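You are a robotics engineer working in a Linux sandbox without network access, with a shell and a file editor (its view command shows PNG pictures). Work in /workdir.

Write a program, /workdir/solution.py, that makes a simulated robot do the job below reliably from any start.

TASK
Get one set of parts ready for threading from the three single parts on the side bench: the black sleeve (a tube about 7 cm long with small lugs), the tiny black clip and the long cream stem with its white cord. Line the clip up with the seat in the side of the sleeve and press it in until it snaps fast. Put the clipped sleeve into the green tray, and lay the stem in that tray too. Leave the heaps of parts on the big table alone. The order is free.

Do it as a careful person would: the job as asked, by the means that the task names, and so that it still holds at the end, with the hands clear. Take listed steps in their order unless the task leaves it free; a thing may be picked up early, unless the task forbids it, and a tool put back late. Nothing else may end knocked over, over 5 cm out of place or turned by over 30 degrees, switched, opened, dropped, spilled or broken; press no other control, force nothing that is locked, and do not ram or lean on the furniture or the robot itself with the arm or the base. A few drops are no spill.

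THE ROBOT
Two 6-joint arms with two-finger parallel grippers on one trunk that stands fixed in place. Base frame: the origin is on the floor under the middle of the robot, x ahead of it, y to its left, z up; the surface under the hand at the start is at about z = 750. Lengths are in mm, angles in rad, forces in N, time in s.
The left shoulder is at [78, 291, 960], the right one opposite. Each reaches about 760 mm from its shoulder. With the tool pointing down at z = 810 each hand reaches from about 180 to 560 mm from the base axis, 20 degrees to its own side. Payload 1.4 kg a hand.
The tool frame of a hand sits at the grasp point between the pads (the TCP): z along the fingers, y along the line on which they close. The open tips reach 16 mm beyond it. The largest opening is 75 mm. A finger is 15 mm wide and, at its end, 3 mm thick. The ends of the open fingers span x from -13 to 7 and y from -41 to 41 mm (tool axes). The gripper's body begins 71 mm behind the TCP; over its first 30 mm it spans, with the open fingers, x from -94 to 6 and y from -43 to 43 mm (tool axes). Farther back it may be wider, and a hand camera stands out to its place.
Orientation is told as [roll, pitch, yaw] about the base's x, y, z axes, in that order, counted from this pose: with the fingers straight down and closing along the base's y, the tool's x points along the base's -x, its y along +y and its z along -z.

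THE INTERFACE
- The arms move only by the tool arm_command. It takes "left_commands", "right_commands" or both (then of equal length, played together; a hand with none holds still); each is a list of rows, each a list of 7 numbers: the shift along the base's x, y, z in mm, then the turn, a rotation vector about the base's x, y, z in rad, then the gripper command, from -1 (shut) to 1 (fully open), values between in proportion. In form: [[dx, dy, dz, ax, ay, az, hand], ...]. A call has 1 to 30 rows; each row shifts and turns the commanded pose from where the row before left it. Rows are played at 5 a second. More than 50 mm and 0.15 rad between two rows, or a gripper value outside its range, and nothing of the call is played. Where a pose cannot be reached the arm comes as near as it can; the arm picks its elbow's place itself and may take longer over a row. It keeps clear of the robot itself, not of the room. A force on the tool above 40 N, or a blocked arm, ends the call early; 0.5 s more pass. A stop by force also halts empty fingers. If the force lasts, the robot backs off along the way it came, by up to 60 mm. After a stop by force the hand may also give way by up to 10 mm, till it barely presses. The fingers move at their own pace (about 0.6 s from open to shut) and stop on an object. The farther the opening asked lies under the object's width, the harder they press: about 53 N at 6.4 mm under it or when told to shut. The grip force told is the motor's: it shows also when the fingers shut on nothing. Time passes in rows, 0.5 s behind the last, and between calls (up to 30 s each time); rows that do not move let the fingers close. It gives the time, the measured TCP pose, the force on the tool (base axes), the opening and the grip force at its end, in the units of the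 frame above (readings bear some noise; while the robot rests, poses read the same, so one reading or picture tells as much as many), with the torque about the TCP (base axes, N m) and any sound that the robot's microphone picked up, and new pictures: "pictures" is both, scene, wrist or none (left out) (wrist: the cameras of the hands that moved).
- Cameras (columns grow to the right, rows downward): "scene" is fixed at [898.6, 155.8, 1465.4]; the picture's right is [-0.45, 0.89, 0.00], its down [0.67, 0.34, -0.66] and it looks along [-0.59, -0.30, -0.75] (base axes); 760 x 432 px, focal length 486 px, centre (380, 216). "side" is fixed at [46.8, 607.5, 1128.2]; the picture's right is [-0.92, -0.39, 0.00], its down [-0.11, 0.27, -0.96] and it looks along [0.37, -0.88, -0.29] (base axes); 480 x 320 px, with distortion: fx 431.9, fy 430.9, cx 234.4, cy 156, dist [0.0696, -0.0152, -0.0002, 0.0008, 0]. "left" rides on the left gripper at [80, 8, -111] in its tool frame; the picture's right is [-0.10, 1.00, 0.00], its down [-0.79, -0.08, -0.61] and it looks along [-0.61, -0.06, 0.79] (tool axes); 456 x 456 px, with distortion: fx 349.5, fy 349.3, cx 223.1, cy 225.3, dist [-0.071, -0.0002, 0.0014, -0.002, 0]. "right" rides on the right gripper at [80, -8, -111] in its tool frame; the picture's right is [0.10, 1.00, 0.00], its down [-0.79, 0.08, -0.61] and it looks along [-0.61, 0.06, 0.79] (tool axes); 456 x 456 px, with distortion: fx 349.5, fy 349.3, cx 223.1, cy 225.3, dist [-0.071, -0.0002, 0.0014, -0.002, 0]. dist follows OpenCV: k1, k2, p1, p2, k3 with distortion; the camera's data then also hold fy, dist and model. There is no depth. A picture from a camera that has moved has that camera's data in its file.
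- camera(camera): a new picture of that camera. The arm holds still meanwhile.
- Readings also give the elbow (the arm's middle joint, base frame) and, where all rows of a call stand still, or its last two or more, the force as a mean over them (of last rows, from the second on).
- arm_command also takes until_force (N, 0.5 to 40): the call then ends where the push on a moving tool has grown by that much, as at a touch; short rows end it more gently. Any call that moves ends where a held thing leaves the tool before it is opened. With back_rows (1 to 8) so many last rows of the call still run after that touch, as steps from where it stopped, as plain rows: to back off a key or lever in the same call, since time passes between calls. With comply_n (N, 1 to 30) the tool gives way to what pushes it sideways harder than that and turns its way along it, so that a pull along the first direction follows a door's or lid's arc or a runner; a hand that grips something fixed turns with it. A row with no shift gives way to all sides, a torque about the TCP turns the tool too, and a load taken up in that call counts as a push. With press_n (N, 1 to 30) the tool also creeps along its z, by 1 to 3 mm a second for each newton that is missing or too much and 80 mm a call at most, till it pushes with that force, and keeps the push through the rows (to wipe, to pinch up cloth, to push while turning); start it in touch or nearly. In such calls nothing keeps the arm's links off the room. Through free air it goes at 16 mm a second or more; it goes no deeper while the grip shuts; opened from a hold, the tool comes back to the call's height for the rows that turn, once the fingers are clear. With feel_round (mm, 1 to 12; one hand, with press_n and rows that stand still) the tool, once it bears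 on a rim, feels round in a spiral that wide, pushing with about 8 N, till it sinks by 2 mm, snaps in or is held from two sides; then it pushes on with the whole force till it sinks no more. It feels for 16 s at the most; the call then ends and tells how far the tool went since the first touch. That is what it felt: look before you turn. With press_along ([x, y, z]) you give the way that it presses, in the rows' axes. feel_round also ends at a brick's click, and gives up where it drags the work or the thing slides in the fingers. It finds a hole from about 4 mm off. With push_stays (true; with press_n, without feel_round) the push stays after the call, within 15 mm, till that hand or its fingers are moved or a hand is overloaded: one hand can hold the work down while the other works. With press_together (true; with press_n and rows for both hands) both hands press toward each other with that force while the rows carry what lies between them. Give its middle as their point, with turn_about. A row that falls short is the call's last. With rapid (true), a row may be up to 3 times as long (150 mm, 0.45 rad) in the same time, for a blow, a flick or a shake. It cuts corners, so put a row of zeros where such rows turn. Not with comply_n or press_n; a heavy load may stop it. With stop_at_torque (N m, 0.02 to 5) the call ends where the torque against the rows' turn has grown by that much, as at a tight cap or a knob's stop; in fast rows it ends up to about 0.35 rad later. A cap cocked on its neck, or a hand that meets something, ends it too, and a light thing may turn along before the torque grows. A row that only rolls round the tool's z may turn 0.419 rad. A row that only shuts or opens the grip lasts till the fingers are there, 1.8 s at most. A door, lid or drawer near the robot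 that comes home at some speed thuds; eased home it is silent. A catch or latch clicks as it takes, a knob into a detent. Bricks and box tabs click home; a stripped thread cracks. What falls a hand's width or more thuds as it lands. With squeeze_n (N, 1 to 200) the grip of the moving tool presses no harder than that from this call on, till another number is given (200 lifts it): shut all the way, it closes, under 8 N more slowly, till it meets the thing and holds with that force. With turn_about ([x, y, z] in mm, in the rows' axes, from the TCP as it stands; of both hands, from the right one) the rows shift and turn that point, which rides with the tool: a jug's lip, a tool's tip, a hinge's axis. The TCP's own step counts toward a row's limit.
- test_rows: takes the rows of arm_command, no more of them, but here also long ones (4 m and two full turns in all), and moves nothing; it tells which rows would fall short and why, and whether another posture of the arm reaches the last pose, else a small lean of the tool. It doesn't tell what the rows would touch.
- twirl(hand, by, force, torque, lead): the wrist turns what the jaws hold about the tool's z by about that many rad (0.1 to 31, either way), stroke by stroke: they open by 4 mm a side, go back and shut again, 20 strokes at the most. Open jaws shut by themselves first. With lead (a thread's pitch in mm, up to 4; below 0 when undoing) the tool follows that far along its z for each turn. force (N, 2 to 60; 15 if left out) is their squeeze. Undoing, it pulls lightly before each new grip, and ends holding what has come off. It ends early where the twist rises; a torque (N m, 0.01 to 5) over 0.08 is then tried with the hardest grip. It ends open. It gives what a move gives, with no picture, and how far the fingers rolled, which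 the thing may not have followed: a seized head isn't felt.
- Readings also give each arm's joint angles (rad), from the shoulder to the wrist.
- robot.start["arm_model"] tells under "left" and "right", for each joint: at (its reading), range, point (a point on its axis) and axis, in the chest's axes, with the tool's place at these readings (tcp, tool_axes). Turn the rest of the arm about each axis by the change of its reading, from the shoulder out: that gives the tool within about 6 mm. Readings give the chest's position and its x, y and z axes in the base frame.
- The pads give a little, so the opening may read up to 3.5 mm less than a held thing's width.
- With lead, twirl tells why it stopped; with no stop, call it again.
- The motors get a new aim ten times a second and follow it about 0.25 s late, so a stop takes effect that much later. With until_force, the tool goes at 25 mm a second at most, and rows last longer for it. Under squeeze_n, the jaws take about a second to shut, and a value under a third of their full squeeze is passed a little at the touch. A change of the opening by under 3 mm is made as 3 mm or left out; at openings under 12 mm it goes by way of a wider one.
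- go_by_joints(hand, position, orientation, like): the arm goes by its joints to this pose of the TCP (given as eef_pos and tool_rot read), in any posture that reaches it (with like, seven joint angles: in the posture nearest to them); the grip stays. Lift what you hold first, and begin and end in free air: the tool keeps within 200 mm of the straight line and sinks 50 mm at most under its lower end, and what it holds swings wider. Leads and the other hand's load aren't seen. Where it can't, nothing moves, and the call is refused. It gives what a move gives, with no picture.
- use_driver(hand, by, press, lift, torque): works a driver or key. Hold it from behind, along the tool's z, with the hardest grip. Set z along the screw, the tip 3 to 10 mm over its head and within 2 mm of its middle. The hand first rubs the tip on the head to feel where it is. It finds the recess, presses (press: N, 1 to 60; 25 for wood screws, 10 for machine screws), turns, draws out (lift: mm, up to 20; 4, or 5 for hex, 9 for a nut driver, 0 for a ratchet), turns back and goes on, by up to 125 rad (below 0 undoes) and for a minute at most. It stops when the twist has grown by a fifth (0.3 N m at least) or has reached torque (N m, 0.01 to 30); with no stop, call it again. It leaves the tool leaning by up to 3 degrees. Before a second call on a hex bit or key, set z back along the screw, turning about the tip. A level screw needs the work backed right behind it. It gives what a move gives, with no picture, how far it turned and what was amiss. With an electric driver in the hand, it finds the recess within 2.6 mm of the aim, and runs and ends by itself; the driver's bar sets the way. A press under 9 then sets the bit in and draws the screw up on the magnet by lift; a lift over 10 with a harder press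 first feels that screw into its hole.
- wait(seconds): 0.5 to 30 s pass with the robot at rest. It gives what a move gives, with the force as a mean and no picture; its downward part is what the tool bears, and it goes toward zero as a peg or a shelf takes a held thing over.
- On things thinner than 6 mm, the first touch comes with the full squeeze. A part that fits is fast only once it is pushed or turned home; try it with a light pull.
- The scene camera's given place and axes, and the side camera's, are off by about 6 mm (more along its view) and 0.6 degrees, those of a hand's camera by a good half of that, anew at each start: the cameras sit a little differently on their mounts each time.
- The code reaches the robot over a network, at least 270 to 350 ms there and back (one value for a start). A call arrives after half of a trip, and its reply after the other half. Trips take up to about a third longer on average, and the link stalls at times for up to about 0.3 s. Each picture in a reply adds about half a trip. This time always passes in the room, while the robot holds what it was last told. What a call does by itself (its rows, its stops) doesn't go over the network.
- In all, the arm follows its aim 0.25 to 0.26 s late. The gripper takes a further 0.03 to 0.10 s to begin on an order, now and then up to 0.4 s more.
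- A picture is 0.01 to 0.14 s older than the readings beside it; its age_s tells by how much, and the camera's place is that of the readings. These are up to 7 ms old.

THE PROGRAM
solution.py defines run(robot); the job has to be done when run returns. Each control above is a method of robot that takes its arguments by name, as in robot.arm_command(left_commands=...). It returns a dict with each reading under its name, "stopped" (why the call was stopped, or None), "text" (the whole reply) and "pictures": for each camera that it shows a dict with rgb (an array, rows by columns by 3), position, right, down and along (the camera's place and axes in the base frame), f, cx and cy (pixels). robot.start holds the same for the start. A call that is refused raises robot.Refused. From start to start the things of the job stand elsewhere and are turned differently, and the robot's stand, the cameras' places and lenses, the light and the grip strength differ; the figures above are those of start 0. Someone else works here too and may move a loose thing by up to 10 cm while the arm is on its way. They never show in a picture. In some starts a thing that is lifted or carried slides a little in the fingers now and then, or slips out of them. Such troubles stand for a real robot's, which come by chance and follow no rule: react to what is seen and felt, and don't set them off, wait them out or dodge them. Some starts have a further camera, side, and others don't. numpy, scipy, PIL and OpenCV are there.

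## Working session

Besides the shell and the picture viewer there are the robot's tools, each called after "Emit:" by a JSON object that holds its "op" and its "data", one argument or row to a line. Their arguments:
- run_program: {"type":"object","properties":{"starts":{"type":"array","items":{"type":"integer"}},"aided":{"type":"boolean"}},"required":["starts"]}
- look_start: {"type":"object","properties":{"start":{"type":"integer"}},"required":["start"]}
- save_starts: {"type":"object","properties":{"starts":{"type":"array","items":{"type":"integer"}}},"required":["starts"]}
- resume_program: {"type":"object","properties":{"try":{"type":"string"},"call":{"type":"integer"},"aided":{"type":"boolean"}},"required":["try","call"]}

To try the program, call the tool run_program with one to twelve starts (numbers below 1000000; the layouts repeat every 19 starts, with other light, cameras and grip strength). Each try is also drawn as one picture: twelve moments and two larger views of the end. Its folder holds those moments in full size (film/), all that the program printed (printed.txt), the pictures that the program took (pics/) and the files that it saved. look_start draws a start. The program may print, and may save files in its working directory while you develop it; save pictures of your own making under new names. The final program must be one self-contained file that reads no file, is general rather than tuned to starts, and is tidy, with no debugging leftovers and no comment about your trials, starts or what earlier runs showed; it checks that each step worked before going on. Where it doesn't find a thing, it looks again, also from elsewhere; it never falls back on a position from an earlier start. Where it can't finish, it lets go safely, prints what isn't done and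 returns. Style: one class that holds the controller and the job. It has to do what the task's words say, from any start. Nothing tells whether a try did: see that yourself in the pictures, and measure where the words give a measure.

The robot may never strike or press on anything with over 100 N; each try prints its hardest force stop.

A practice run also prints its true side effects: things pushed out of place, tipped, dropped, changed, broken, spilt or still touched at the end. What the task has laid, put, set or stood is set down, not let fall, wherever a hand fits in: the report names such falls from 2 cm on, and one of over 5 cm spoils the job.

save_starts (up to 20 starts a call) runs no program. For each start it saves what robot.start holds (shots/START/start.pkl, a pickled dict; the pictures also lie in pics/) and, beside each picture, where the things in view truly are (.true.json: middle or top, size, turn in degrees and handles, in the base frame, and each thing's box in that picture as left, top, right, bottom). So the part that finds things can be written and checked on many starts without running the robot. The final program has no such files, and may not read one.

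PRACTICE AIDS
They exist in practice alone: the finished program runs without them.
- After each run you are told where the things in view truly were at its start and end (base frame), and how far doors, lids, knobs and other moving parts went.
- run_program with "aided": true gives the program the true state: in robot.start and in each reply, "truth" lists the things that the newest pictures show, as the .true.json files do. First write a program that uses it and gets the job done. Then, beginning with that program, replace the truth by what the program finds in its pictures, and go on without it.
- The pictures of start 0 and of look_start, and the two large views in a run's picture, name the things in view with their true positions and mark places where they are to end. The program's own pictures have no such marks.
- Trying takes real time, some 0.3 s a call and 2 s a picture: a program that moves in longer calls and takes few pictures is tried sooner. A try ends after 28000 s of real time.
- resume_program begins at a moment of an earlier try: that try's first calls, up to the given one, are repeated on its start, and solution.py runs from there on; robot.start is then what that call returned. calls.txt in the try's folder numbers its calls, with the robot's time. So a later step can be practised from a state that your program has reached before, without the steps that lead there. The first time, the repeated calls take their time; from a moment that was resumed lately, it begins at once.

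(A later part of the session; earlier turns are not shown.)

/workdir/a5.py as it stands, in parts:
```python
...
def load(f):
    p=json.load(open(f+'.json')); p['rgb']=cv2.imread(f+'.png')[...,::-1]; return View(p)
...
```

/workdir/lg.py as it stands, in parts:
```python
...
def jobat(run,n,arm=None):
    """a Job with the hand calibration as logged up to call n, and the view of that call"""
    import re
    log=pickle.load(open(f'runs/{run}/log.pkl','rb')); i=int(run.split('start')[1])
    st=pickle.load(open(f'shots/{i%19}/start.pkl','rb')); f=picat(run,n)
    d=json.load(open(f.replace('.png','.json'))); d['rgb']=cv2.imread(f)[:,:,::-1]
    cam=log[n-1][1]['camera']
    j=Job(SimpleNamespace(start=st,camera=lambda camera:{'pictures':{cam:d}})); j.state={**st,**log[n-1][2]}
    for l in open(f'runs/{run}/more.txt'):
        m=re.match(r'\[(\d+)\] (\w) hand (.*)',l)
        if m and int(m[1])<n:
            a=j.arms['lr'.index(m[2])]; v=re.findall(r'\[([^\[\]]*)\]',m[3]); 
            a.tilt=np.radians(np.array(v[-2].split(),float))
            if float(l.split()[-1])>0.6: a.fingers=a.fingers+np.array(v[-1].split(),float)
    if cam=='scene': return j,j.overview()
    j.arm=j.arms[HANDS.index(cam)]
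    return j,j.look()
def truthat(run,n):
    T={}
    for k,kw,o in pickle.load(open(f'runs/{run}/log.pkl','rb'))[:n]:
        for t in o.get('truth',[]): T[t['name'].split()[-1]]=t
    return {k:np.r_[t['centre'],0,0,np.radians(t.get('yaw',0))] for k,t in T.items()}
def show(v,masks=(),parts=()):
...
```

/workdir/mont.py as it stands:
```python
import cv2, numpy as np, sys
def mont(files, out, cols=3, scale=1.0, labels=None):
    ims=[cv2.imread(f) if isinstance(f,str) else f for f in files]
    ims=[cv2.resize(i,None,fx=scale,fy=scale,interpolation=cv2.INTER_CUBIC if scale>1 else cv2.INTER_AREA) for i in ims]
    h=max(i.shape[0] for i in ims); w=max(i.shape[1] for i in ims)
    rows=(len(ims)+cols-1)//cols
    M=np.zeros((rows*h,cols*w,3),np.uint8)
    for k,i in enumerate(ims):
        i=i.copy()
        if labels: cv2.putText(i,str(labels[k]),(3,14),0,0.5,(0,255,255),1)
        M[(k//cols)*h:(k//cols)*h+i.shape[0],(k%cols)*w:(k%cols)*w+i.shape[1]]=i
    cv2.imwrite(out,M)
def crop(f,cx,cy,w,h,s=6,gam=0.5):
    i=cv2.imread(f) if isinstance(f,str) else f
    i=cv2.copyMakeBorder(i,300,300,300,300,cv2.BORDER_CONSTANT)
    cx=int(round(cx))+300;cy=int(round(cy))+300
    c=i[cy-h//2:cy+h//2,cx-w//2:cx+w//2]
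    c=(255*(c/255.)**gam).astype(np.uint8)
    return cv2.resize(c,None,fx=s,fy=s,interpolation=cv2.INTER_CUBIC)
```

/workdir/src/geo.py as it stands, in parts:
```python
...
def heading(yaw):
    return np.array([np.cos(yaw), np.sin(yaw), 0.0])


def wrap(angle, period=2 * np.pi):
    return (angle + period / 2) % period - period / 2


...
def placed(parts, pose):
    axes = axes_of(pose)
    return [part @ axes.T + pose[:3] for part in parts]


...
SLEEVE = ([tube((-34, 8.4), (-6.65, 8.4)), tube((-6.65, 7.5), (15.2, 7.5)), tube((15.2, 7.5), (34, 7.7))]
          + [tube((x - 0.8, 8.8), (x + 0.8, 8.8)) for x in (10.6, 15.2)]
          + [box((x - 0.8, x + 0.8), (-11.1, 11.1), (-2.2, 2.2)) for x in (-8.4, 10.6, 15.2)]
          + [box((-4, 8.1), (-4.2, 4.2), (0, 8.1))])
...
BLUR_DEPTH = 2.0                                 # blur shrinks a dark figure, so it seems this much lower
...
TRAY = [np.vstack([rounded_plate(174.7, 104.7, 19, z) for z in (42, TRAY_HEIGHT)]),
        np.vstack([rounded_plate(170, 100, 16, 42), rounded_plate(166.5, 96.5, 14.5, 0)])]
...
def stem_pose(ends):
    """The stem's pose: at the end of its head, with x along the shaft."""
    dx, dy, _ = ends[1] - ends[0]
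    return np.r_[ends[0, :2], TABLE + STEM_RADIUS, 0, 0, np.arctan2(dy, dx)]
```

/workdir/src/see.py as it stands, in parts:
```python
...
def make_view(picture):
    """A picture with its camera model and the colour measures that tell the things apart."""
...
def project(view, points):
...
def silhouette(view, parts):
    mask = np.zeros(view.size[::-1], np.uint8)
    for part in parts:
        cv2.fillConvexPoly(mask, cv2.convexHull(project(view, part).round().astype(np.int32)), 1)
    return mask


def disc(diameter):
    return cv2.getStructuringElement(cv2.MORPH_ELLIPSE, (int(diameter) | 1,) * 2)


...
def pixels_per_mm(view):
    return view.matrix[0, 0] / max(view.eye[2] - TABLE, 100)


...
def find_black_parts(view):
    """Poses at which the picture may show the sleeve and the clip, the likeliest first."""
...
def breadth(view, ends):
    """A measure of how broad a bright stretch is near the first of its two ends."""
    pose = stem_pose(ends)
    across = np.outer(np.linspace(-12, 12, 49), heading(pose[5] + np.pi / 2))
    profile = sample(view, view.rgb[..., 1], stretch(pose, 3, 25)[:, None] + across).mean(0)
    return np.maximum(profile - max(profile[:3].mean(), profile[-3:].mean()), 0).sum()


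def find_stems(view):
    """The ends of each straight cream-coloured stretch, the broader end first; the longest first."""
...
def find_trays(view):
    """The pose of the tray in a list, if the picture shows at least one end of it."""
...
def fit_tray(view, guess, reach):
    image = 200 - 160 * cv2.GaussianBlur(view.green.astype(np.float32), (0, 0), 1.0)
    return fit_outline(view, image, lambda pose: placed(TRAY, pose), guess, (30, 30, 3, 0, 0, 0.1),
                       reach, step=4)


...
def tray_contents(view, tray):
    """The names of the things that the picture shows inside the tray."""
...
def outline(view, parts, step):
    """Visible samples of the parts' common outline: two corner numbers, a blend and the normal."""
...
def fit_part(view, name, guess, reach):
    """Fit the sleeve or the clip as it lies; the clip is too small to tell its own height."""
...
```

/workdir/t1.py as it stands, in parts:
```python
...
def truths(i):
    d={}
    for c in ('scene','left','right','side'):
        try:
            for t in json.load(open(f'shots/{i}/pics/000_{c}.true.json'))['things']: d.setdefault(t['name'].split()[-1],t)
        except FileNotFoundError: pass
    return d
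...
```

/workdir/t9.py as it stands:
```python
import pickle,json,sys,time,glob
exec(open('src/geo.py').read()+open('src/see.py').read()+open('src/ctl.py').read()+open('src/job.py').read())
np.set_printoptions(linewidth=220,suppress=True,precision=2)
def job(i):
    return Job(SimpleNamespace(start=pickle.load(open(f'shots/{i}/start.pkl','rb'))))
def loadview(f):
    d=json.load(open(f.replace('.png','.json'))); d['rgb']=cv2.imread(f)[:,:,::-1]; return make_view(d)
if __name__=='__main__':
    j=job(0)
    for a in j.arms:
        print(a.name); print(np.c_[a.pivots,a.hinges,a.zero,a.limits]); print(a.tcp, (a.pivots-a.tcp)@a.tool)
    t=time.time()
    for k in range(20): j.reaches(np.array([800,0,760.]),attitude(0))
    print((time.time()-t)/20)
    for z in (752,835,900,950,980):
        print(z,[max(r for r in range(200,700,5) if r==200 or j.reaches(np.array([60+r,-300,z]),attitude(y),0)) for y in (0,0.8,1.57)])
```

View /workdir/v/a.png

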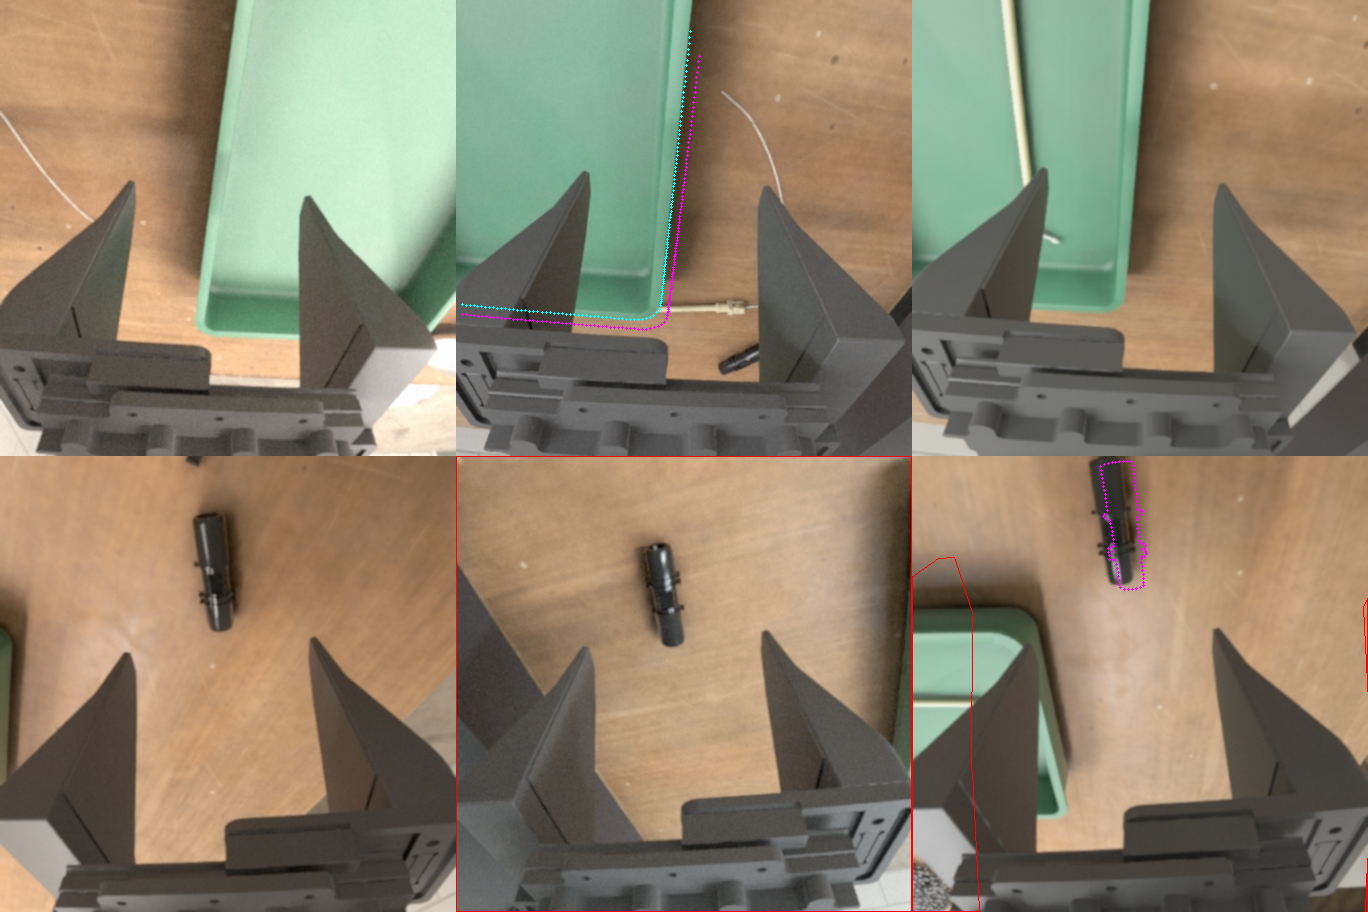

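```bash
cd /workdir && sed -i "s/j.state={\*\*st,\*\*log\[n-1\]\[2\]}/j.state={**st,**([{}]+[c[2] for c in log[:n] if c[0]=='arm_command'])[-1]}/" lg.py && cat > t12.py <<'EOF'
from lg import *
ims=[]
for run,n,g in [('037_start9',12,(571.6,-223.2,1.6)),('037_start10',36,(475.3,-283.9,1.6)),('037_start6',66,(525.3,-261.6,1.6))]:
    j,v=jobat(run,n); g=np.r_[g[:2],750,0,0,g[2]]; s,sc=fit_tray(v,g,40); print(s-g,sc,truthat(run,n)['tray']-g)
    ims.append(show(v,[silhouette(v,v.hidden)],[placed(TRAY,g),placed(TRAY,s)]))
for run,n in [('037_start3',96),('037_start6',112),('037_start12',113)]:
    j,v=jobat(run,n); T=truthat(run,n)['sleeve']; print(T,find_black_parts(v)); ims.append(show(v,[silhouette(v,v.hidden)],[placed(SLEEVE,T)]))
mont(ims,'v/a.png',3)
EOF
python3 t12.py
```

```text
[  4.91 -48.56  -2.91   0.     0.    -0.01] 0.8588235378265381 [ 3.4   0.2  26.    0.    0.   -1.57]
[  7.63 -24.32  -0.02   0.     0.    -0.  ] 0.9466666579246521 [ 7.7  -1.1  22.    0.    0.   -1.57]
[  0.41 -29.07  -0.14   0.     0.     0.04] 0.9452054500579834 [ 2.7  -6.4  22.    0.    0.   -1.53]
[334.   154.   758.     0.     0.     0.52] {'sleeve': [array([334.39, 149.49, 758.4 ,   0.  ,   0.  ,  -2.67])], 'clip': []}
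[256.   -53.   758.     0.     0.     1.45] {'sleeve': [array([242.48, -69.45, 758.4 ,   0.  ,   0.  ,   1.46])], 'clip': []}
[420.   150.   758.     0.     0.     0.12] {'sleeve': [], 'clip': []}
```

View /workdir/v/a.png

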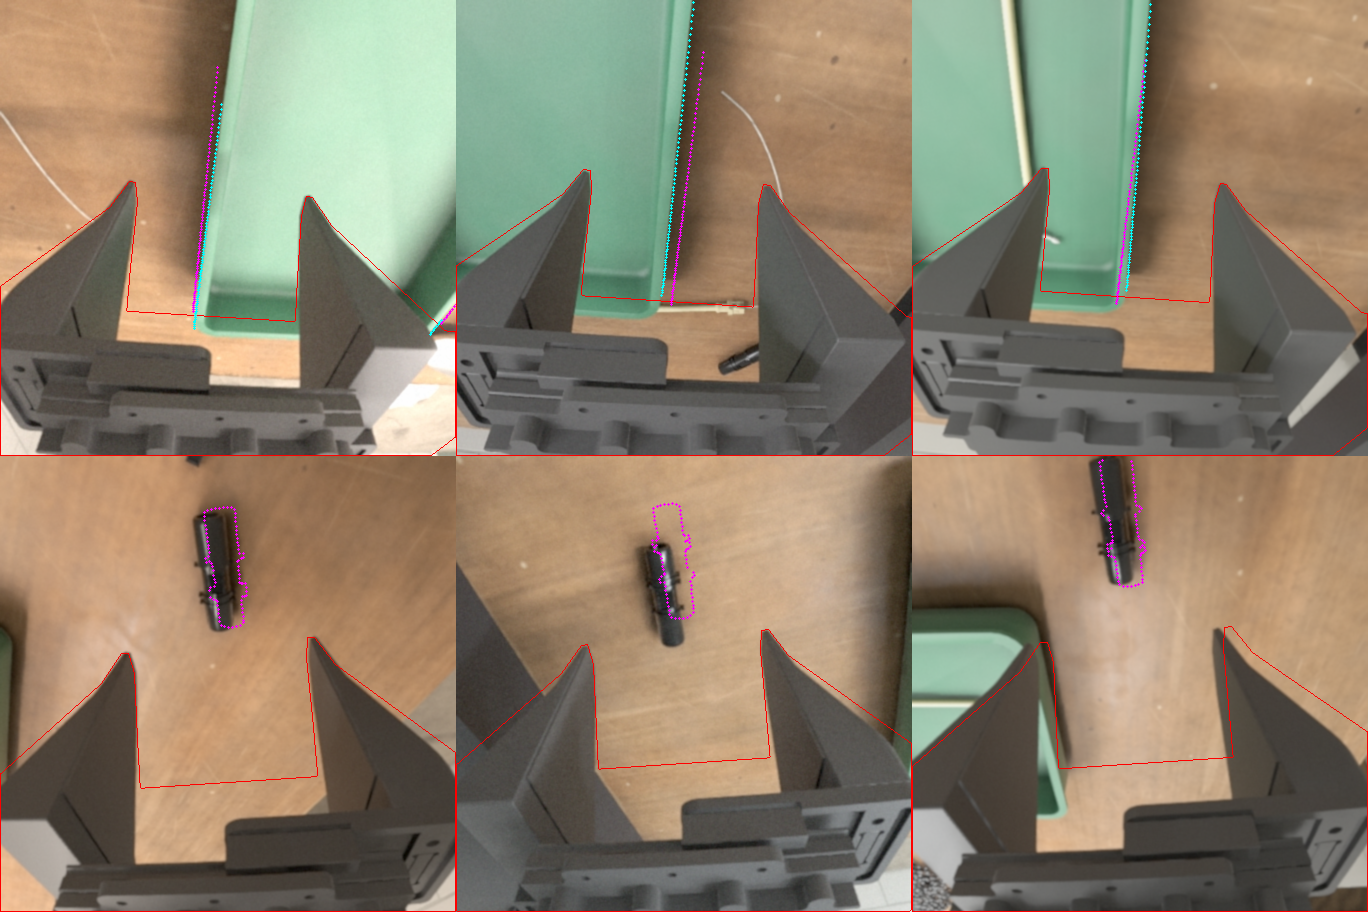

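```bash
cd /workdir && cat > t12.py <<'EOF'
from lg import *
from mont import crop
ims=[]
for run,n in [('037_start16',4),('037_start16',45)]:
    j,v=jobat(run,n); scale=pixels_per_mm(v)
    yellow = cv2.GaussianBlur(v.yellow, (0, 0), max(0.5, scale))
    excess = cv2.morphologyEx(yellow, cv2.MORPH_TOPHAT, disc(22 * scale))
    c=project(v,truthat(run,n)['stem'][:3])[0]; print(c,find_stems(v))
    ims.append(crop(v.rgb[...,::-1].astype(np.uint8),*c,150,150,3,1)); ims.append(crop((excess*1500).clip(0,255).astype(np.uint8)[...,None].repeat(3,2),*c,150,150,3,1))
for run,n in [('037_start3',96),('037_start6',112),('037_start6',219),('037_start16',58)]:
    j,v=jobat(run,n); T=truthat(run,n)['sleeve']; G=find_black_parts(v)['sleeve']; g=G[0] if G else T
    p,sc=max((fit_part(v,'sleeve',g+(0,0,0,0,0,a),16) for a in (0,np.pi)),key=lambda f:f[1]); print(run,G,p,sc)
    c=project(v,p[:3])[0]; im=crop(v.rgb[...,::-1].astype(np.uint8),*c,150,150,3,0.7)
    p[:3]-=(v.eye-p[:3])*BLUR_DEPTH/(v.eye[2]-p[2]); P=placed(SLEEVE,p); a,b,bl,nn=outline(v,P,3); C=np.vstack(P)
    for q in project(v,C[a]*(1-bl)+C[b]*bl): cv2.circle(im,tuple(((q-c.round()+75+0.5)*3-0.5).round().astype(int).tolist()),1,(0,255,0),-1)
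    ims.append(im)
mont(ims,'v/a.png',4,0.85)
EOF
python3 t12.py
```

```text
[346.84 272.2 ] []
[346.58 272.13] [array([[564.18, -92.5 , 754.  ],
       [551.2 , -15.86, 754.  ]])]
037_start3 [array([334.39, 149.49, 758.4 ,   0.  ,   0.  ,  -2.67])] [336.94 151.08 760.3    0.     0.    -2.74] 0.6963709990183512
037_start6 [array([242.48, -69.45, 758.4 ,   0.  ,   0.  ,   1.46])] [242.1  -71.41 760.91  -0.     0.     1.55] 0.9926288657718234
037_start6 [array([240.96, -54.69, 758.4 ,   0.  ,   0.  ,   1.45])] [241.03 -50.57 753.2    0.     0.     4.49] 0.7168608241611056
037_start16 [] [373.9   -0.84 760.56  -0.02   0.    -1.24] 1.9176035457187228
```

View /workdir/v/a.png

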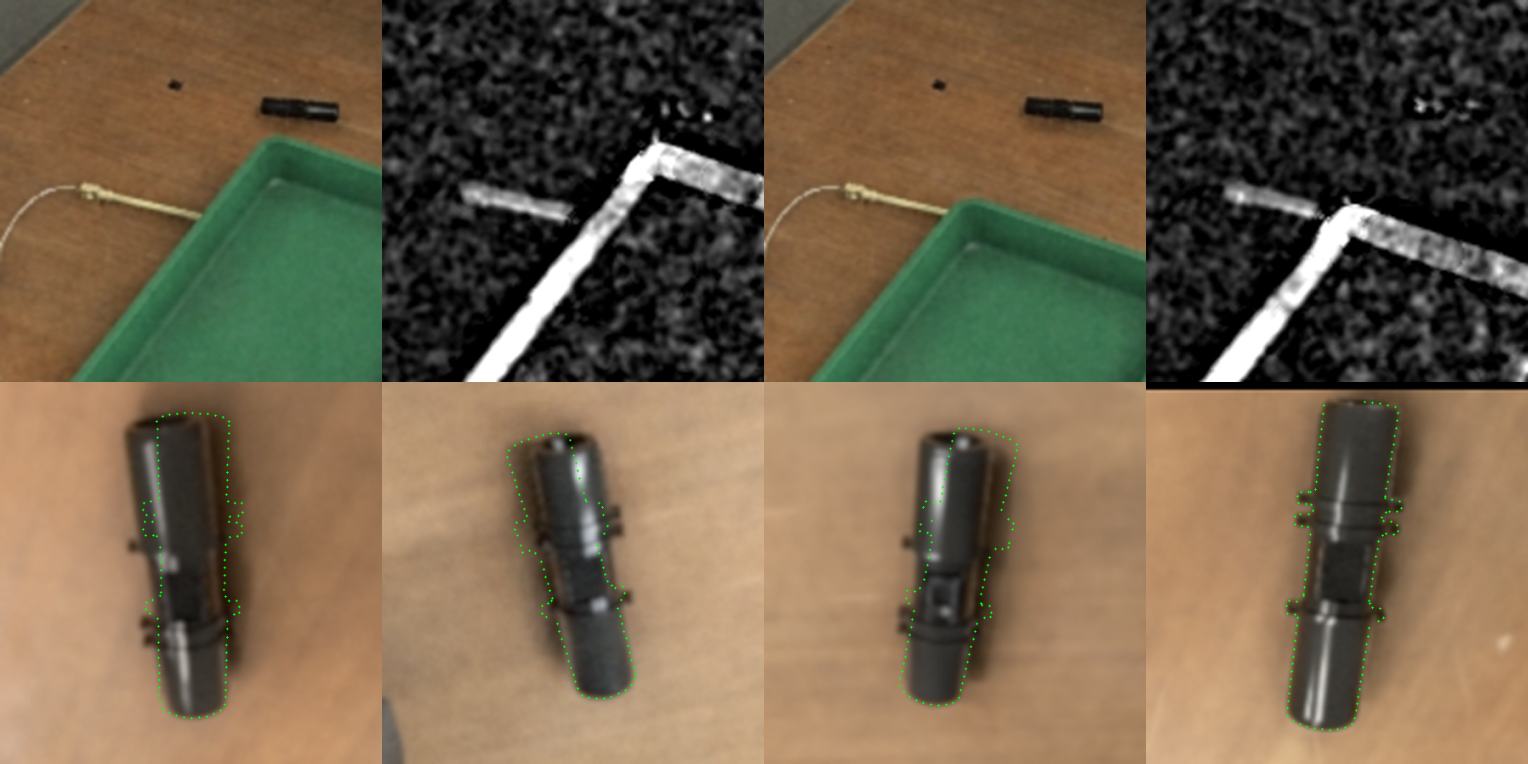

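Emit:
{"op": "save_starts", "data": {
  "starts": [100,101,102,103,104,105,106,107,108,109,110,111,112,113,114,115,116,117,118,119]
}}

```text
shots/100: start.pkl, pics/000_scene.true.json, pics/000_right.true.json, pics/000_left.true.json, pics/000_side.true.json
shots/101: start.pkl, pics/000_scene.true.json, pics/000_right.true.json, pics/000_left.true.json, pics/000_side.true.json
shots/102: start.pkl, pics/000_scene.true.json, pics/000_right.true.json, pics/000_left.true.json, pics/000_side.true.json
shots/103: start.pkl, pics/000_scene.true.json, pics/000_right.true.json, pics/000_left.true.json, pics/000_side.true.json
shots/104: start.pkl, pics/000_scene.true.json, pics/000_right.true.json, pics/000_left.true.json, pics/000_side.true.json
shots/105: start.pkl, pics/000_scene.true.json, pics/000_right.true.json, pics/000_left.true.json, pics/000_side.true.json
shots/106: start.pkl, pics/000_scene.true.json, pics/000_right.true.json, pics/000_left.true.json, pics/000_side.true.json
shots/107: start.pkl, pics/000_scene.true.json, pics/000_right.true.json, pics/000_left.true.json, pics/000_side.true.json
shots/108: start.pkl, pics/000_scene.true.json, pics/000_right.true.json, pics/000_left.true.json, pics/000_side.true.json
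shots/109: start.pkl, pics/000_scene.true.json, pics/000_right.true.json, pics/000_left.true.json, pics/000_side.true.json
shots/110: start.pkl, pics/000_scene.true.json, pics/000_right.true.json, pics/000_left.true.json, pics/000_side.true.json
shots/111: start.pkl, pics/000_scene.true.json, pics/000_right.true.json, pics/000_left.true.json, pics/000_side.true.json
shots/112: start.pkl, pics/000_scene.true.json, pics/000_right.true.json, pics/000_left.true.json, pics/000_side.true.json
shots/113: start.pkl, pics/000_scene.true.json, pics/000_right.true.json, pics/000_left.true.json, pics/000_side.true.json
shots/114: start.pkl, pics/000_scene.true.json, pics/000_right.true.json, pics/000_left.true.json, pics/000_side.true.json
shots/115: start.pkl, pics/000_scene.true.json, pics/000_right.true.json, pics/000_left.true.json, pics/000_side.true.json
shots/116: start.pkl, pics/000_scene.true.json, pics/000_right.true.json, pics/000_left.true.json, pics/000_side.true.json
shots/117: start.pkl, pics/000_scene.true.json, pics/000_right.true.json, pics/000_left.true.json, pics/000_side.true.json
shots/118: start.pkl, pics/000_scene.true.json, pics/000_right.true.json, pics/000_left.true.json, pics/000_side.true.json
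shots/119: start.pkl, pics/000_scene.true.json, pics/000_right.true.json, pics/000_left.true.json, pics/000_side.true.json
```

Emit:
{"op": "save_starts", "data": {
  "starts": [120,121,122,123,124,125,126,127,128,129,130,131,132,133,134,135,136,137,138,139]
}}

```text
shots/120: start.pkl, pics/000_scene.true.json, pics/000_right.true.json, pics/000_left.true.json, pics/000_side.true.json
shots/121: start.pkl, pics/000_scene.true.json, pics/000_right.true.json, pics/000_left.true.json, pics/000_side.true.json
shots/122: start.pkl, pics/000_scene.true.json, pics/000_right.true.json, pics/000_left.true.json, pics/000_side.true.json
shots/123: start.pkl, pics/000_scene.true.json, pics/000_right.true.json, pics/000_left.true.json, pics/000_side.true.json
shots/124: start.pkl, pics/000_scene.true.json, pics/000_right.true.json, pics/000_left.true.json, pics/000_side.true.json
shots/125: start.pkl, pics/000_scene.true.json, pics/000_right.true.json, pics/000_left.true.json, pics/000_side.true.json
shots/126: start.pkl, pics/000_scene.true.json, pics/000_right.true.json, pics/000_left.true.json, pics/000_side.true.json
shots/127: start.pkl, pics/000_scene.true.json, pics/000_right.true.json, pics/000_left.true.json, pics/000_side.true.json
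shots/128: start.pkl, pics/000_scene.true.json, pics/000_right.true.json, pics/000_left.true.json, pics/000_side.true.json
shots/129: start.pkl, pics/000_scene.true.json, pics/000_right.true.json, pics/000_left.true.json, pics/000_side.true.json
shots/130: start.pkl, pics/000_scene.true.json, pics/000_right.true.json, pics/000_left.true.json, pics/000_side.true.json
shots/131: start.pkl, pics/000_scene.true.json, pics/000_right.true.json, pics/000_left.true.json, pics/000_side.true.json
shots/132: start.pkl, pics/000_scene.true.json, pics/000_right.true.json, pics/000_left.true.json, pics/000_side.true.json
shots/133: start.pkl, pics/000_scene.true.json, pics/000_right.true.json, pics/000_left.true.json, pics/000_side.true.json
shots/134: start.pkl, pics/000_scene.true.json, pics/000_right.true.json, pics/000_left.true.json, pics/000_side.true.json
shots/135: start.pkl, pics/000_scene.true.json, pics/000_right.true.json, pics/000_left.true.json, pics/000_side.true.json
shots/136: start.pkl, pics/000_scene.true.json, pics/000_right.true.json, pics/000_left.true.json, pics/000_side.true.json
shots/137: start.pkl, pics/000_scene.true.json, pics/000_right.true.json, pics/000_left.true.json, pics/000_side.true.json
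shots/138: start.pkl, pics/000_scene.true.json, pics/000_right.true.json, pics/000_left.true.json, pics/000_side.true.json
shots/139: start.pkl, pics/000_scene.true.json, pics/000_right.true.json, pics/000_left.true.json, pics/000_side.true.json
```

Emit:
{"op": "save_starts", "data": {
  "starts": [140,141,142,143,144,145,146,147,148,149,150,151,152,153,154,155,156,157,158,159]
}}

```text
shots/140: start.pkl, pics/000_scene.true.json, pics/000_right.true.json, pics/000_left.true.json, pics/000_side.true.json
shots/141: start.pkl, pics/000_scene.true.json, pics/000_right.true.json, pics/000_left.true.json, pics/000_side.true.json
shots/142: start.pkl, pics/000_scene.true.json, pics/000_right.true.json, pics/000_left.true.json, pics/000_side.true.json
shots/143: start.pkl, pics/000_scene.true.json, pics/000_right.true.json, pics/000_left.true.json, pics/000_side.true.json
shots/144: start.pkl, pics/000_scene.true.json, pics/000_right.true.json, pics/000_left.true.json, pics/000_side.true.json
shots/145: start.pkl, pics/000_scene.true.json, pics/000_right.true.json, pics/000_left.true.json, pics/000_side.true.json
shots/146: start.pkl, pics/000_scene.true.json, pics/000_right.true.json, pics/000_left.true.json, pics/000_side.true.json
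shots/147: start.pkl, pics/000_scene.true.json, pics/000_right.true.json, pics/000_left.true.json, pics/000_side.true.json
shots/148: start.pkl, pics/000_scene.true.json, pics/000_right.true.json, pics/000_left.true.json, pics/000_side.true.json
shots/149: start.pkl, pics/000_scene.true.json, pics/000_right.true.json, pics/000_left.true.json, pics/000_side.true.json
shots/150: start.pkl, pics/000_scene.true.json, pics/000_right.true.json, pics/000_left.true.json, pics/000_side.true.json
shots/151: start.pkl, pics/000_scene.true.json, pics/000_right.true.json, pics/000_left.true.json, pics/000_side.true.json
shots/152: start.pkl, pics/000_scene.true.json, pics/000_right.true.json, pics/000_left.true.json, pics/000_side.true.json
shots/153: start.pkl, pics/000_scene.true.json, pics/000_right.true.json, pics/000_left.true.json, pics/000_side.true.json
shots/154: start.pkl, pics/000_scene.true.json, pics/000_right.true.json, pics/000_left.true.json, pics/000_side.true.json
shots/155: start.pkl, pics/000_scene.true.json, pics/000_right.true.json, pics/000_left.true.json, pics/000_side.true.json
shots/156: start.pkl, pics/000_scene.true.json, pics/000_right.true.json, pics/000_left.true.json, pics/000_side.true.json
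shots/157: start.pkl, pics/000_scene.true.json, pics/000_right.true.json, pics/000_left.true.json, pics/000_side.true.json
shots/158: start.pkl, pics/000_scene.true.json, pics/000_right.true.json, pics/000_left.true.json, pics/000_side.true.json
shots/159: start.pkl, pics/000_scene.true.json, pics/000_right.true.json, pics/000_left.true.json, pics/000_side.true.json
```

```bash
cd /workdir
cat > t13.py <<'EOF'
from lg import *
from t1 import truths
from multiprocessing import Pool
np.set_printoptions(precision=0)
def one(i):
    s=pickle.load(open(f'shots/{i}/start.pkl','rb')); T=truths(i); v=make_view(s['pictures']['scene'])
    near=lambda p:min(np.linalg.norm(p[:2]-(60,y)) for y in(-300,300))<750 and p[0]>190
    out=f'{i:3d}'; bad=''
    tr=find_trays(v)
    if tr: out+=f" tray{tr[0][:3]-np.r_[T['tray']['centre'][:2],750]}"; bad+=str(tray_contents(v,tr[0]) or '')
    else: bad+=' NOTRAY'
    if 'stem' in T:
        head=np.array(T['stem']['centre'])-101*heading(np.radians(T['stem']['yaw'])); st=[e for e in find_stems(v) if near(e[0])]
        if st:
            e=st[0]; out+=f" stem{(e[0]-head)[:2]} L{np.linalg.norm(e[1]-e[0]):.0f} dy{np.degrees(wrap(stem_pose(e)[5]-np.radians(T['stem']['yaw']))):.0f} r{breadth(v,e)/breadth(v,e[::-1]):.2f} n{len(st)}"
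            if np.linalg.norm(e[0]-head)>45: bad+=' STEM'
        else: bad+=' NOSTEM'
    b=find_black_parts(v)
    for n in ('sleeve','clip'):
        c=[p for p in b[n] if near(p)]
        if n not in T: out+=f' {n}?'; continue
        if c:
            d=c[0][:2]-T[n]['centre'][:2]; out+=f' {n}{d} n{len(c)}'
            if np.linalg.norm(d)>45: bad+=' '+n.upper()
        else: bad+=' NO'+n.upper()
    return out+'  '+bad, bad
if __name__=='__main__':
    ids=sorted(int(d.split('/')[1]) for d in glob.glob('shots/*'))
    R=Pool(2).map(one,ids)
    for o,b in R:
        if b or len(sys.argv)>1: print(o)
    print(sum(bool(b) for o,b in R),'bad of',len(R))
EOF
OMP_NUM_THREADS=1 python3 t13.py all
```

```text
  0 tray[-5.  2.  6.] stem[-12.  -2.] L94 dy1 r1.55 n1 sleeve[-7.  1.] n1 clip[-6.  1.] n2  
  1 tray[-0. -8.  4.] stem[ -1. -10.] L98 dy0 r1.41 n1 sleeve[ -1. -11.] n1 clip[ -2. -11.] n1  
  2 tray[  3. -15.  13.] stem[ -5. -14.] L99 dy0 r1.62 n1 sleeve[ -3. -12.] n1 clip[ -4. -12.] n1  
  3 tray[-3. -6.  5.] stem[-14. -10.] L79 dy3 r1.51 n1 sleeve[-6. -5.] n1 clip[-6. -6.] n1  
  4 tray[ 2. -1. -2.] stem[7. 1.] L90 dy-1 r1.41 n1 sleeve[12. -2.] n1 clip[13. -1.] n2  
  5 tray[-3. -9.  1.] stem[ -6. -11.] L89 dy1 r1.58 n1 sleeve[-3. -9.] n1 clip[ -2. -10.] n1  
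  6 tray[-1.  7.  7.] stem[-4.  6.] L94 dy-0 r1.50 n1 sleeve[-3.  7.] n1 clip[-1.  7.] n2  
  7 tray[-3. -9.  4.] stem[ -5. -12.] L111 dy-2 r1.65 n1 sleeve[ 1. -9.] n1 clip[-2. -9.] n1  
  8 tray[  3. -18.   2.] stem[  2. -17.] L120 dy2 r1.42 n1 sleeve[ 3. -7.] n1 clip[  4. -11.] n1  
  9 tray[-3. -0.  8.] stem[-9.  4.] L106 dy-1 r1.89 n1 sleeve[-6.  3.] n1 clip[-5.  4.] n1  
 10 tray[-5.  0. -4.] stem[-0. -2.] L76 dy-2 r1.35 n1 sleeve[ 7. -6.] n1 clip[ 7. -7.] n1  
 11 tray[ 2. -3.  6.] stem[1. 0.] L107 dy0 r1.56 n1 sleeve[ 2. -1.] n1 clip[ 1. -1.] n2  
 12 tray[14.  1. 14.] stem[6. 4.] L98 dy-1 r1.58 n1 sleeve[10.  5.] n1 clip[9. 5.] n2  
 13 tray[-11.   6.   1.] stem[-15.   5.] L97 dy-0 r1.55 n1 sleeve[-11.   6.] n1 clip[-11.   6.] n2  
 14 tray[9. 7. 8.] stem[1. 6.] L96 dy0 r1.46 n1 sleeve[ 2. 10.] n1 clip[1. 8.] n2  
 15 tray[1. 7. 1.] stem[1. 9.] L77 dy-1 r1.35 n1 sleeve[7. 7.] n1 clip[9. 8.] n1  
 16 tray[14. 13. -1.] sleeve[28. 20.] n1 clip[27. 21.] n1   NOSTEM
 17 tray[-10.  -3.  12.] stem[-14.  -2.] L123 dy0 r2.55 n1 sleeve[-16.  -3.] n1 clip[-17.  -2.] n4  
 18 tray[7. 6. 4.] stem[7. 4.] L95 dy0 r1.49 n1 sleeve[6. 5.] n1 clip[7. 4.] n1  
100 tray[-7.  2.  0.] stem[-2.  7.] L121 dy0 r2.10 n1 sleeve[-7.  9.] n1 clip[-3.  7.] n2  {'stem'}
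101 tray[-2.  1.  7.] sleeve[-4. -4.] n1 clip[-5. -3.] n1   NOSTEM
102 tray[5. 4. 3.] stem[5. 7.] L112 dy-2 r1.83 n1 sleeve[13.  8.] n1 clip[10. 10.] n1  
103 tray[  4. -10.  -2.] stem[  8. -10.] L85 dy-0 r1.35 n1 sleeve[ 12. -12.] n1 clip[ 12. -12.] n3  
104 tray[ -0. -12.   5.] stem[  0. -11.] L91 dy-1 r1.26 n1 sleeve[  2. -10.] n1 clip[  3. -12.] n1  
105 tray[-3. 10.  8.] stem[-3.  8.] L90 dy1 r1.41 n1 sleeve[-6. 12.] n1   NOCLIP
106 tray[12.  7.  6.] stem[9. 5.] L93 dy-2 r1.31 n1 sleeve[3. 1.] n1 clip[13.  8.] n1  
107 tray[ 7.  3. -1.] stem[6. 3.] L82 dy-2 r1.52 n1 sleeve[17.  2.] n1 clip[17.  3.] n2  
108 tray[-3. -8. 13.] stem[-13.  -5.] L104 dy-0 r1.66 n2 sleeve[-7. -4.] n1 clip[-9. -4.] n2  
109 stem[-28.  -6.] L71 dy1 r1.32 n1 sleeve[-18.   1.] n1 clip[-20.  -1.] n1   NOTRAY
110 tray[ 8. -3. -2.] stem[12. -3.] L98 dy-1 r1.56 n1 sleeve[13. -5.] n1 clip[16. -5.] n3  
111 tray[ 1.  2. 12.] stem[ -7. -12.] L88 dy-2 r1.22 n1 sleeve[-6. -3.] n1 clip[-6. -5.] n1  
112 tray[ 9. -3. -6.] stem[16.  1.] L121 dy-1 r2.52 n1 sleeve[26.  1.] n1 clip[23.  2.] n3  
113 tray[-19.   3.   8.] stem[-37.   3.] L72 dy-1 r1.40 n1 sleeve[-25.   6.] n1 clip[-29.   7.] n1  
114 tray[ 8. -7. -3.] stem[11. -4.] L87 dy2 r1.61 n1 sleeve[19.  1.] n1 clip[17. -3.] n1  
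115 tray[-1.  1. 12.] stem[-11.   8.] L98 dy-2 r1.51 n1 sleeve[-6.  8.] n2 clip[-6.  9.] n3  
116 tray[ 1. -2.  4.] stem[-4. -3.] L83 dy1 r1.44 n1 sleeve[ 5. -0.] n1 clip[ 6. -0.] n1  
117 tray[-3. -0. -1.] stem[2. 5.] L93 dy0 r1.56 n1 sleeve[4. 6.] n1 clip[4. 5.] n1  
118 tray[ 9. -4.  8.] stem[ 6. -1.] L95 dy-1 r1.53 n1 sleeve[10. -2.] n1 clip[10. -1.] n2  
119 tray[10. -6. 13.] stem[  1. -11.] L88 dy0 r1.37 n1 sleeve[ 7. -8.] n1 clip?  
120 tray[-0. -4. 13.] stem[-8. -1.] L79 dy-1 r1.73 n1 sleeve[-8. -1.] n1 clip[-7.  1.] n1  
121 tray[ 3. 13.  2.] stem[ 3. 17.] L96 dy-1 r1.67 n1 sleeve[ 8. 17.] n1 clip[ 7. 17.] n2  
122 tray[-4. -2.  2.] stem[-7. -3.] L83 dy1 r1.50 n1 sleeve[ 2. -0.] n1 clip[ 1. -1.] n1  
123 tray[0. 8. 2.] stem[0. 9.] L98 dy-1 r1.53 n1 sleeve[ 3. 10.] n1 clip[3. 9.] n2  
124 tray[ 2. 10. 16.] sleeve[-18.  18.] n1 clip[-17.  20.] n1   NOSTEM
125 tray[ -2. -10.  11.] stem[ -5. -14.] L98 dy1 r1.12 n1 sleeve[-10. -18.] n1 clip[ -6. -16.] n1  
126 tray[13. -4.  8.] stem[-2. -4.] L85 dy-1 r1.72 n1 sleeve[10. -4.] n1 clip[ 9. -4.] n1  
127 tray[ 9. -9. -0.] stem[10. -8.] L93 dy1 r1.57 n1 sleeve[14. -3.] n2 clip[16. -5.] n3  
128 tray[ 8. -7. -6.] stem[15. -7.] L80 dy1 r1.38 n1 sleeve[17. -6.] n1 clip[18. -8.] n1  
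129 tray[-7.  1. -1.] stem[-2.  6.] L96 dy0 r1.51 n1 sleeve[-1.  5.] n1 clip[3. 4.] n1  
130 tray[ 3. -7.  3.] stem[ 5. -6.] L111 dy-1 r1.62 n1 sleeve[ 8. -7.] n1 clip[ 7. -7.] n2  
131 tray[-5. -4. 14.] stem[-6. -4.] L105 dy2 r1.53 n1 sleeve[-8. -8.] n1 clip[-8. -6.] n3  
132 stem[-15. -10.] L74 dy2 r1.58 n1 sleeve[-4. -2.] n1 clip[-8. -4.] n1   NOTRAY
133 tray[ 8. -2. 11.] stem[-2.  0.] L78 dy-0 r1.55 n1 sleeve[2. 1.] n1 clip[2. 1.] n1  
134 tray[11. 13. -3.] sleeve[5. 9.] n1 clip[ 7. 13.] n1   NOSTEM
135 tray[  5. -10.  17.] stem[-20.  -1.] L85 dy-2 r1.49 n1 sleeve[-6.  1.] n1 clip[-11.   2.] n1  
136 tray[ 1.  8. 12.] stem[-14.   6.] L85 dy-0 r1.42 n1 sleeve[-9. 11.] n1 clip[-10.  10.] n1  
137 tray[5. 4. 3.] stem[4. 3.] L87 dy-0 r1.54 n1 sleeve[6. 3.] n1 clip[7. 2.] n3  
138 tray[6. 9. 5.] stem[ 8. 11.] L105 dy1 r1.48 n1 sleeve[ 3. 14.] n2 clip[ 6. 11.] n6  {'stem'}
139 tray[1. 5. 2.] stem[ 6. 11.] L88 dy-0 r1.15 n1 sleeve[ 4. 11.] n1 clip[4. 8.] n3  {'stem'}
140 tray[8. 1. 4.] stem[ 7. -2.] L101 dy-2 r1.55 n1 sleeve[13.  1.] n1 clip[12.  3.] n1  
141 tray[ 16. -12.  16.] sleeve[ 6. -2.] n1 clip[ 1. -0.] n1   NOSTEM
142 tray[ 4.  3. 14.] stem[-9.  2.] L87 dy-0 r1.34 n1 sleeve[-4.  5.] n1 clip[-4.  5.] n1  
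143 tray[-3.  1.  2.] stem[-5.  4.] L133 dy-0 r2.41 n1 sleeve[-7.  0.] n2 clip[-6.  4.] n2  {'sleeve'}
144 tray[ 0.  6. -0.] stem[-0.  7.] L118 dy-1 r2.23 n1 sleeve[4. 5.] n1 clip[1. 7.] n3  
145 tray[ 9. -4.  5.] stem[ 1. -9.] L82 dy2 r1.42 n1 sleeve[ 8. -3.] n1 clip[ 6. -6.] n1  
146 tray[10. -0.  0.] stem[11. -4.] L76 dy-1 r1.56 n1 sleeve[16.  5.] n1 clip[20. -8.] n1  
147 tray[-1.  6.  1.] stem[-3.  4.] L98 dy-1 r1.42 n1 sleeve[1. 2.] n1 clip[1. 1.] n3  
148 tray[-11.   4.   9.] stem[-26.   6.] L68 dy-1 r1.54 n1 sleeve[-16.   7.] n1 clip[-20.   8.] n1  
149 tray[ -8. -16.  -2.] stem[ -6. -18.] L128 dy-0 r2.47 n1 sleeve[ -5. -19.] n1 clip[ -6. -19.] n3  
150 tray[5. 5. 5.] stem[4. 7.] L102 dy-1 r1.72 n1 sleeve[8. 9.] n1 clip[7. 9.] n1  
151 tray[-1. -0.  5.] stem[-5. -2.] L100 dy0 r1.86 n1 sleeve[-2. -2.] n2 clip?  
152 tray[  0.  -5. -11.] stem[14.  6.] L80 dy1 r1.51 n1 sleeve[24.  9.] n1 clip[23.  3.] n1  
153 tray[ 6. -8.  2.] stem[  6. -11.] L66 dy-0 r1.55 n1 sleeve[ 14. -11.] n1 clip[ 13. -11.] n2  
154 tray[-10.  -4.   9.] stem[-20.  -4.] L101 dy-0 r1.50 n1 sleeve[-15.  -3.] n1 clip?  
155 tray[ -6. -10.   5.] stem[-13. -13.] L84 dy2 r1.59 n1 sleeve[-7. -6.] n2 clip?  
156 tray[ -1. -11.   7.] stem[101.   6.] L76 dy180 r1.13 n1 sleeve[ 1. -8.] n1 clip[  2. -12.] n3   STEM
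157 tray[-5. -6. -3.] stem[-1. -8.] L82 dy-1 r1.51 n1 sleeve[  3. -11.] n1 clip[  5. -10.] n3  
158 tray[-13. -12.  14.] stem[-33.  -7.] L63 dy-3 r2.12 n1 sleeve[-28. -10.] n1 clip[-28.  -8.] n1  
159 tray[-7.  9.  2.] stem[-6. 12.] L106 dy-1 r1.55 n1 sleeve[-2. 13.] n1 clip[-3. 14.] n1  
13 bad of 79
```

```bash
cd /workdir && python3 - <<'EOF'
from lg import *
ids=[101,124,134,141,156,109,132,105,100,138,139,143]
mont([cv2.imread(f'shots/{i}/pics/000_scene.png')[150:432,130:600] for i in ids],'v/a.png',3,1.0,ids)
EOF
```

```text
(no output)
```

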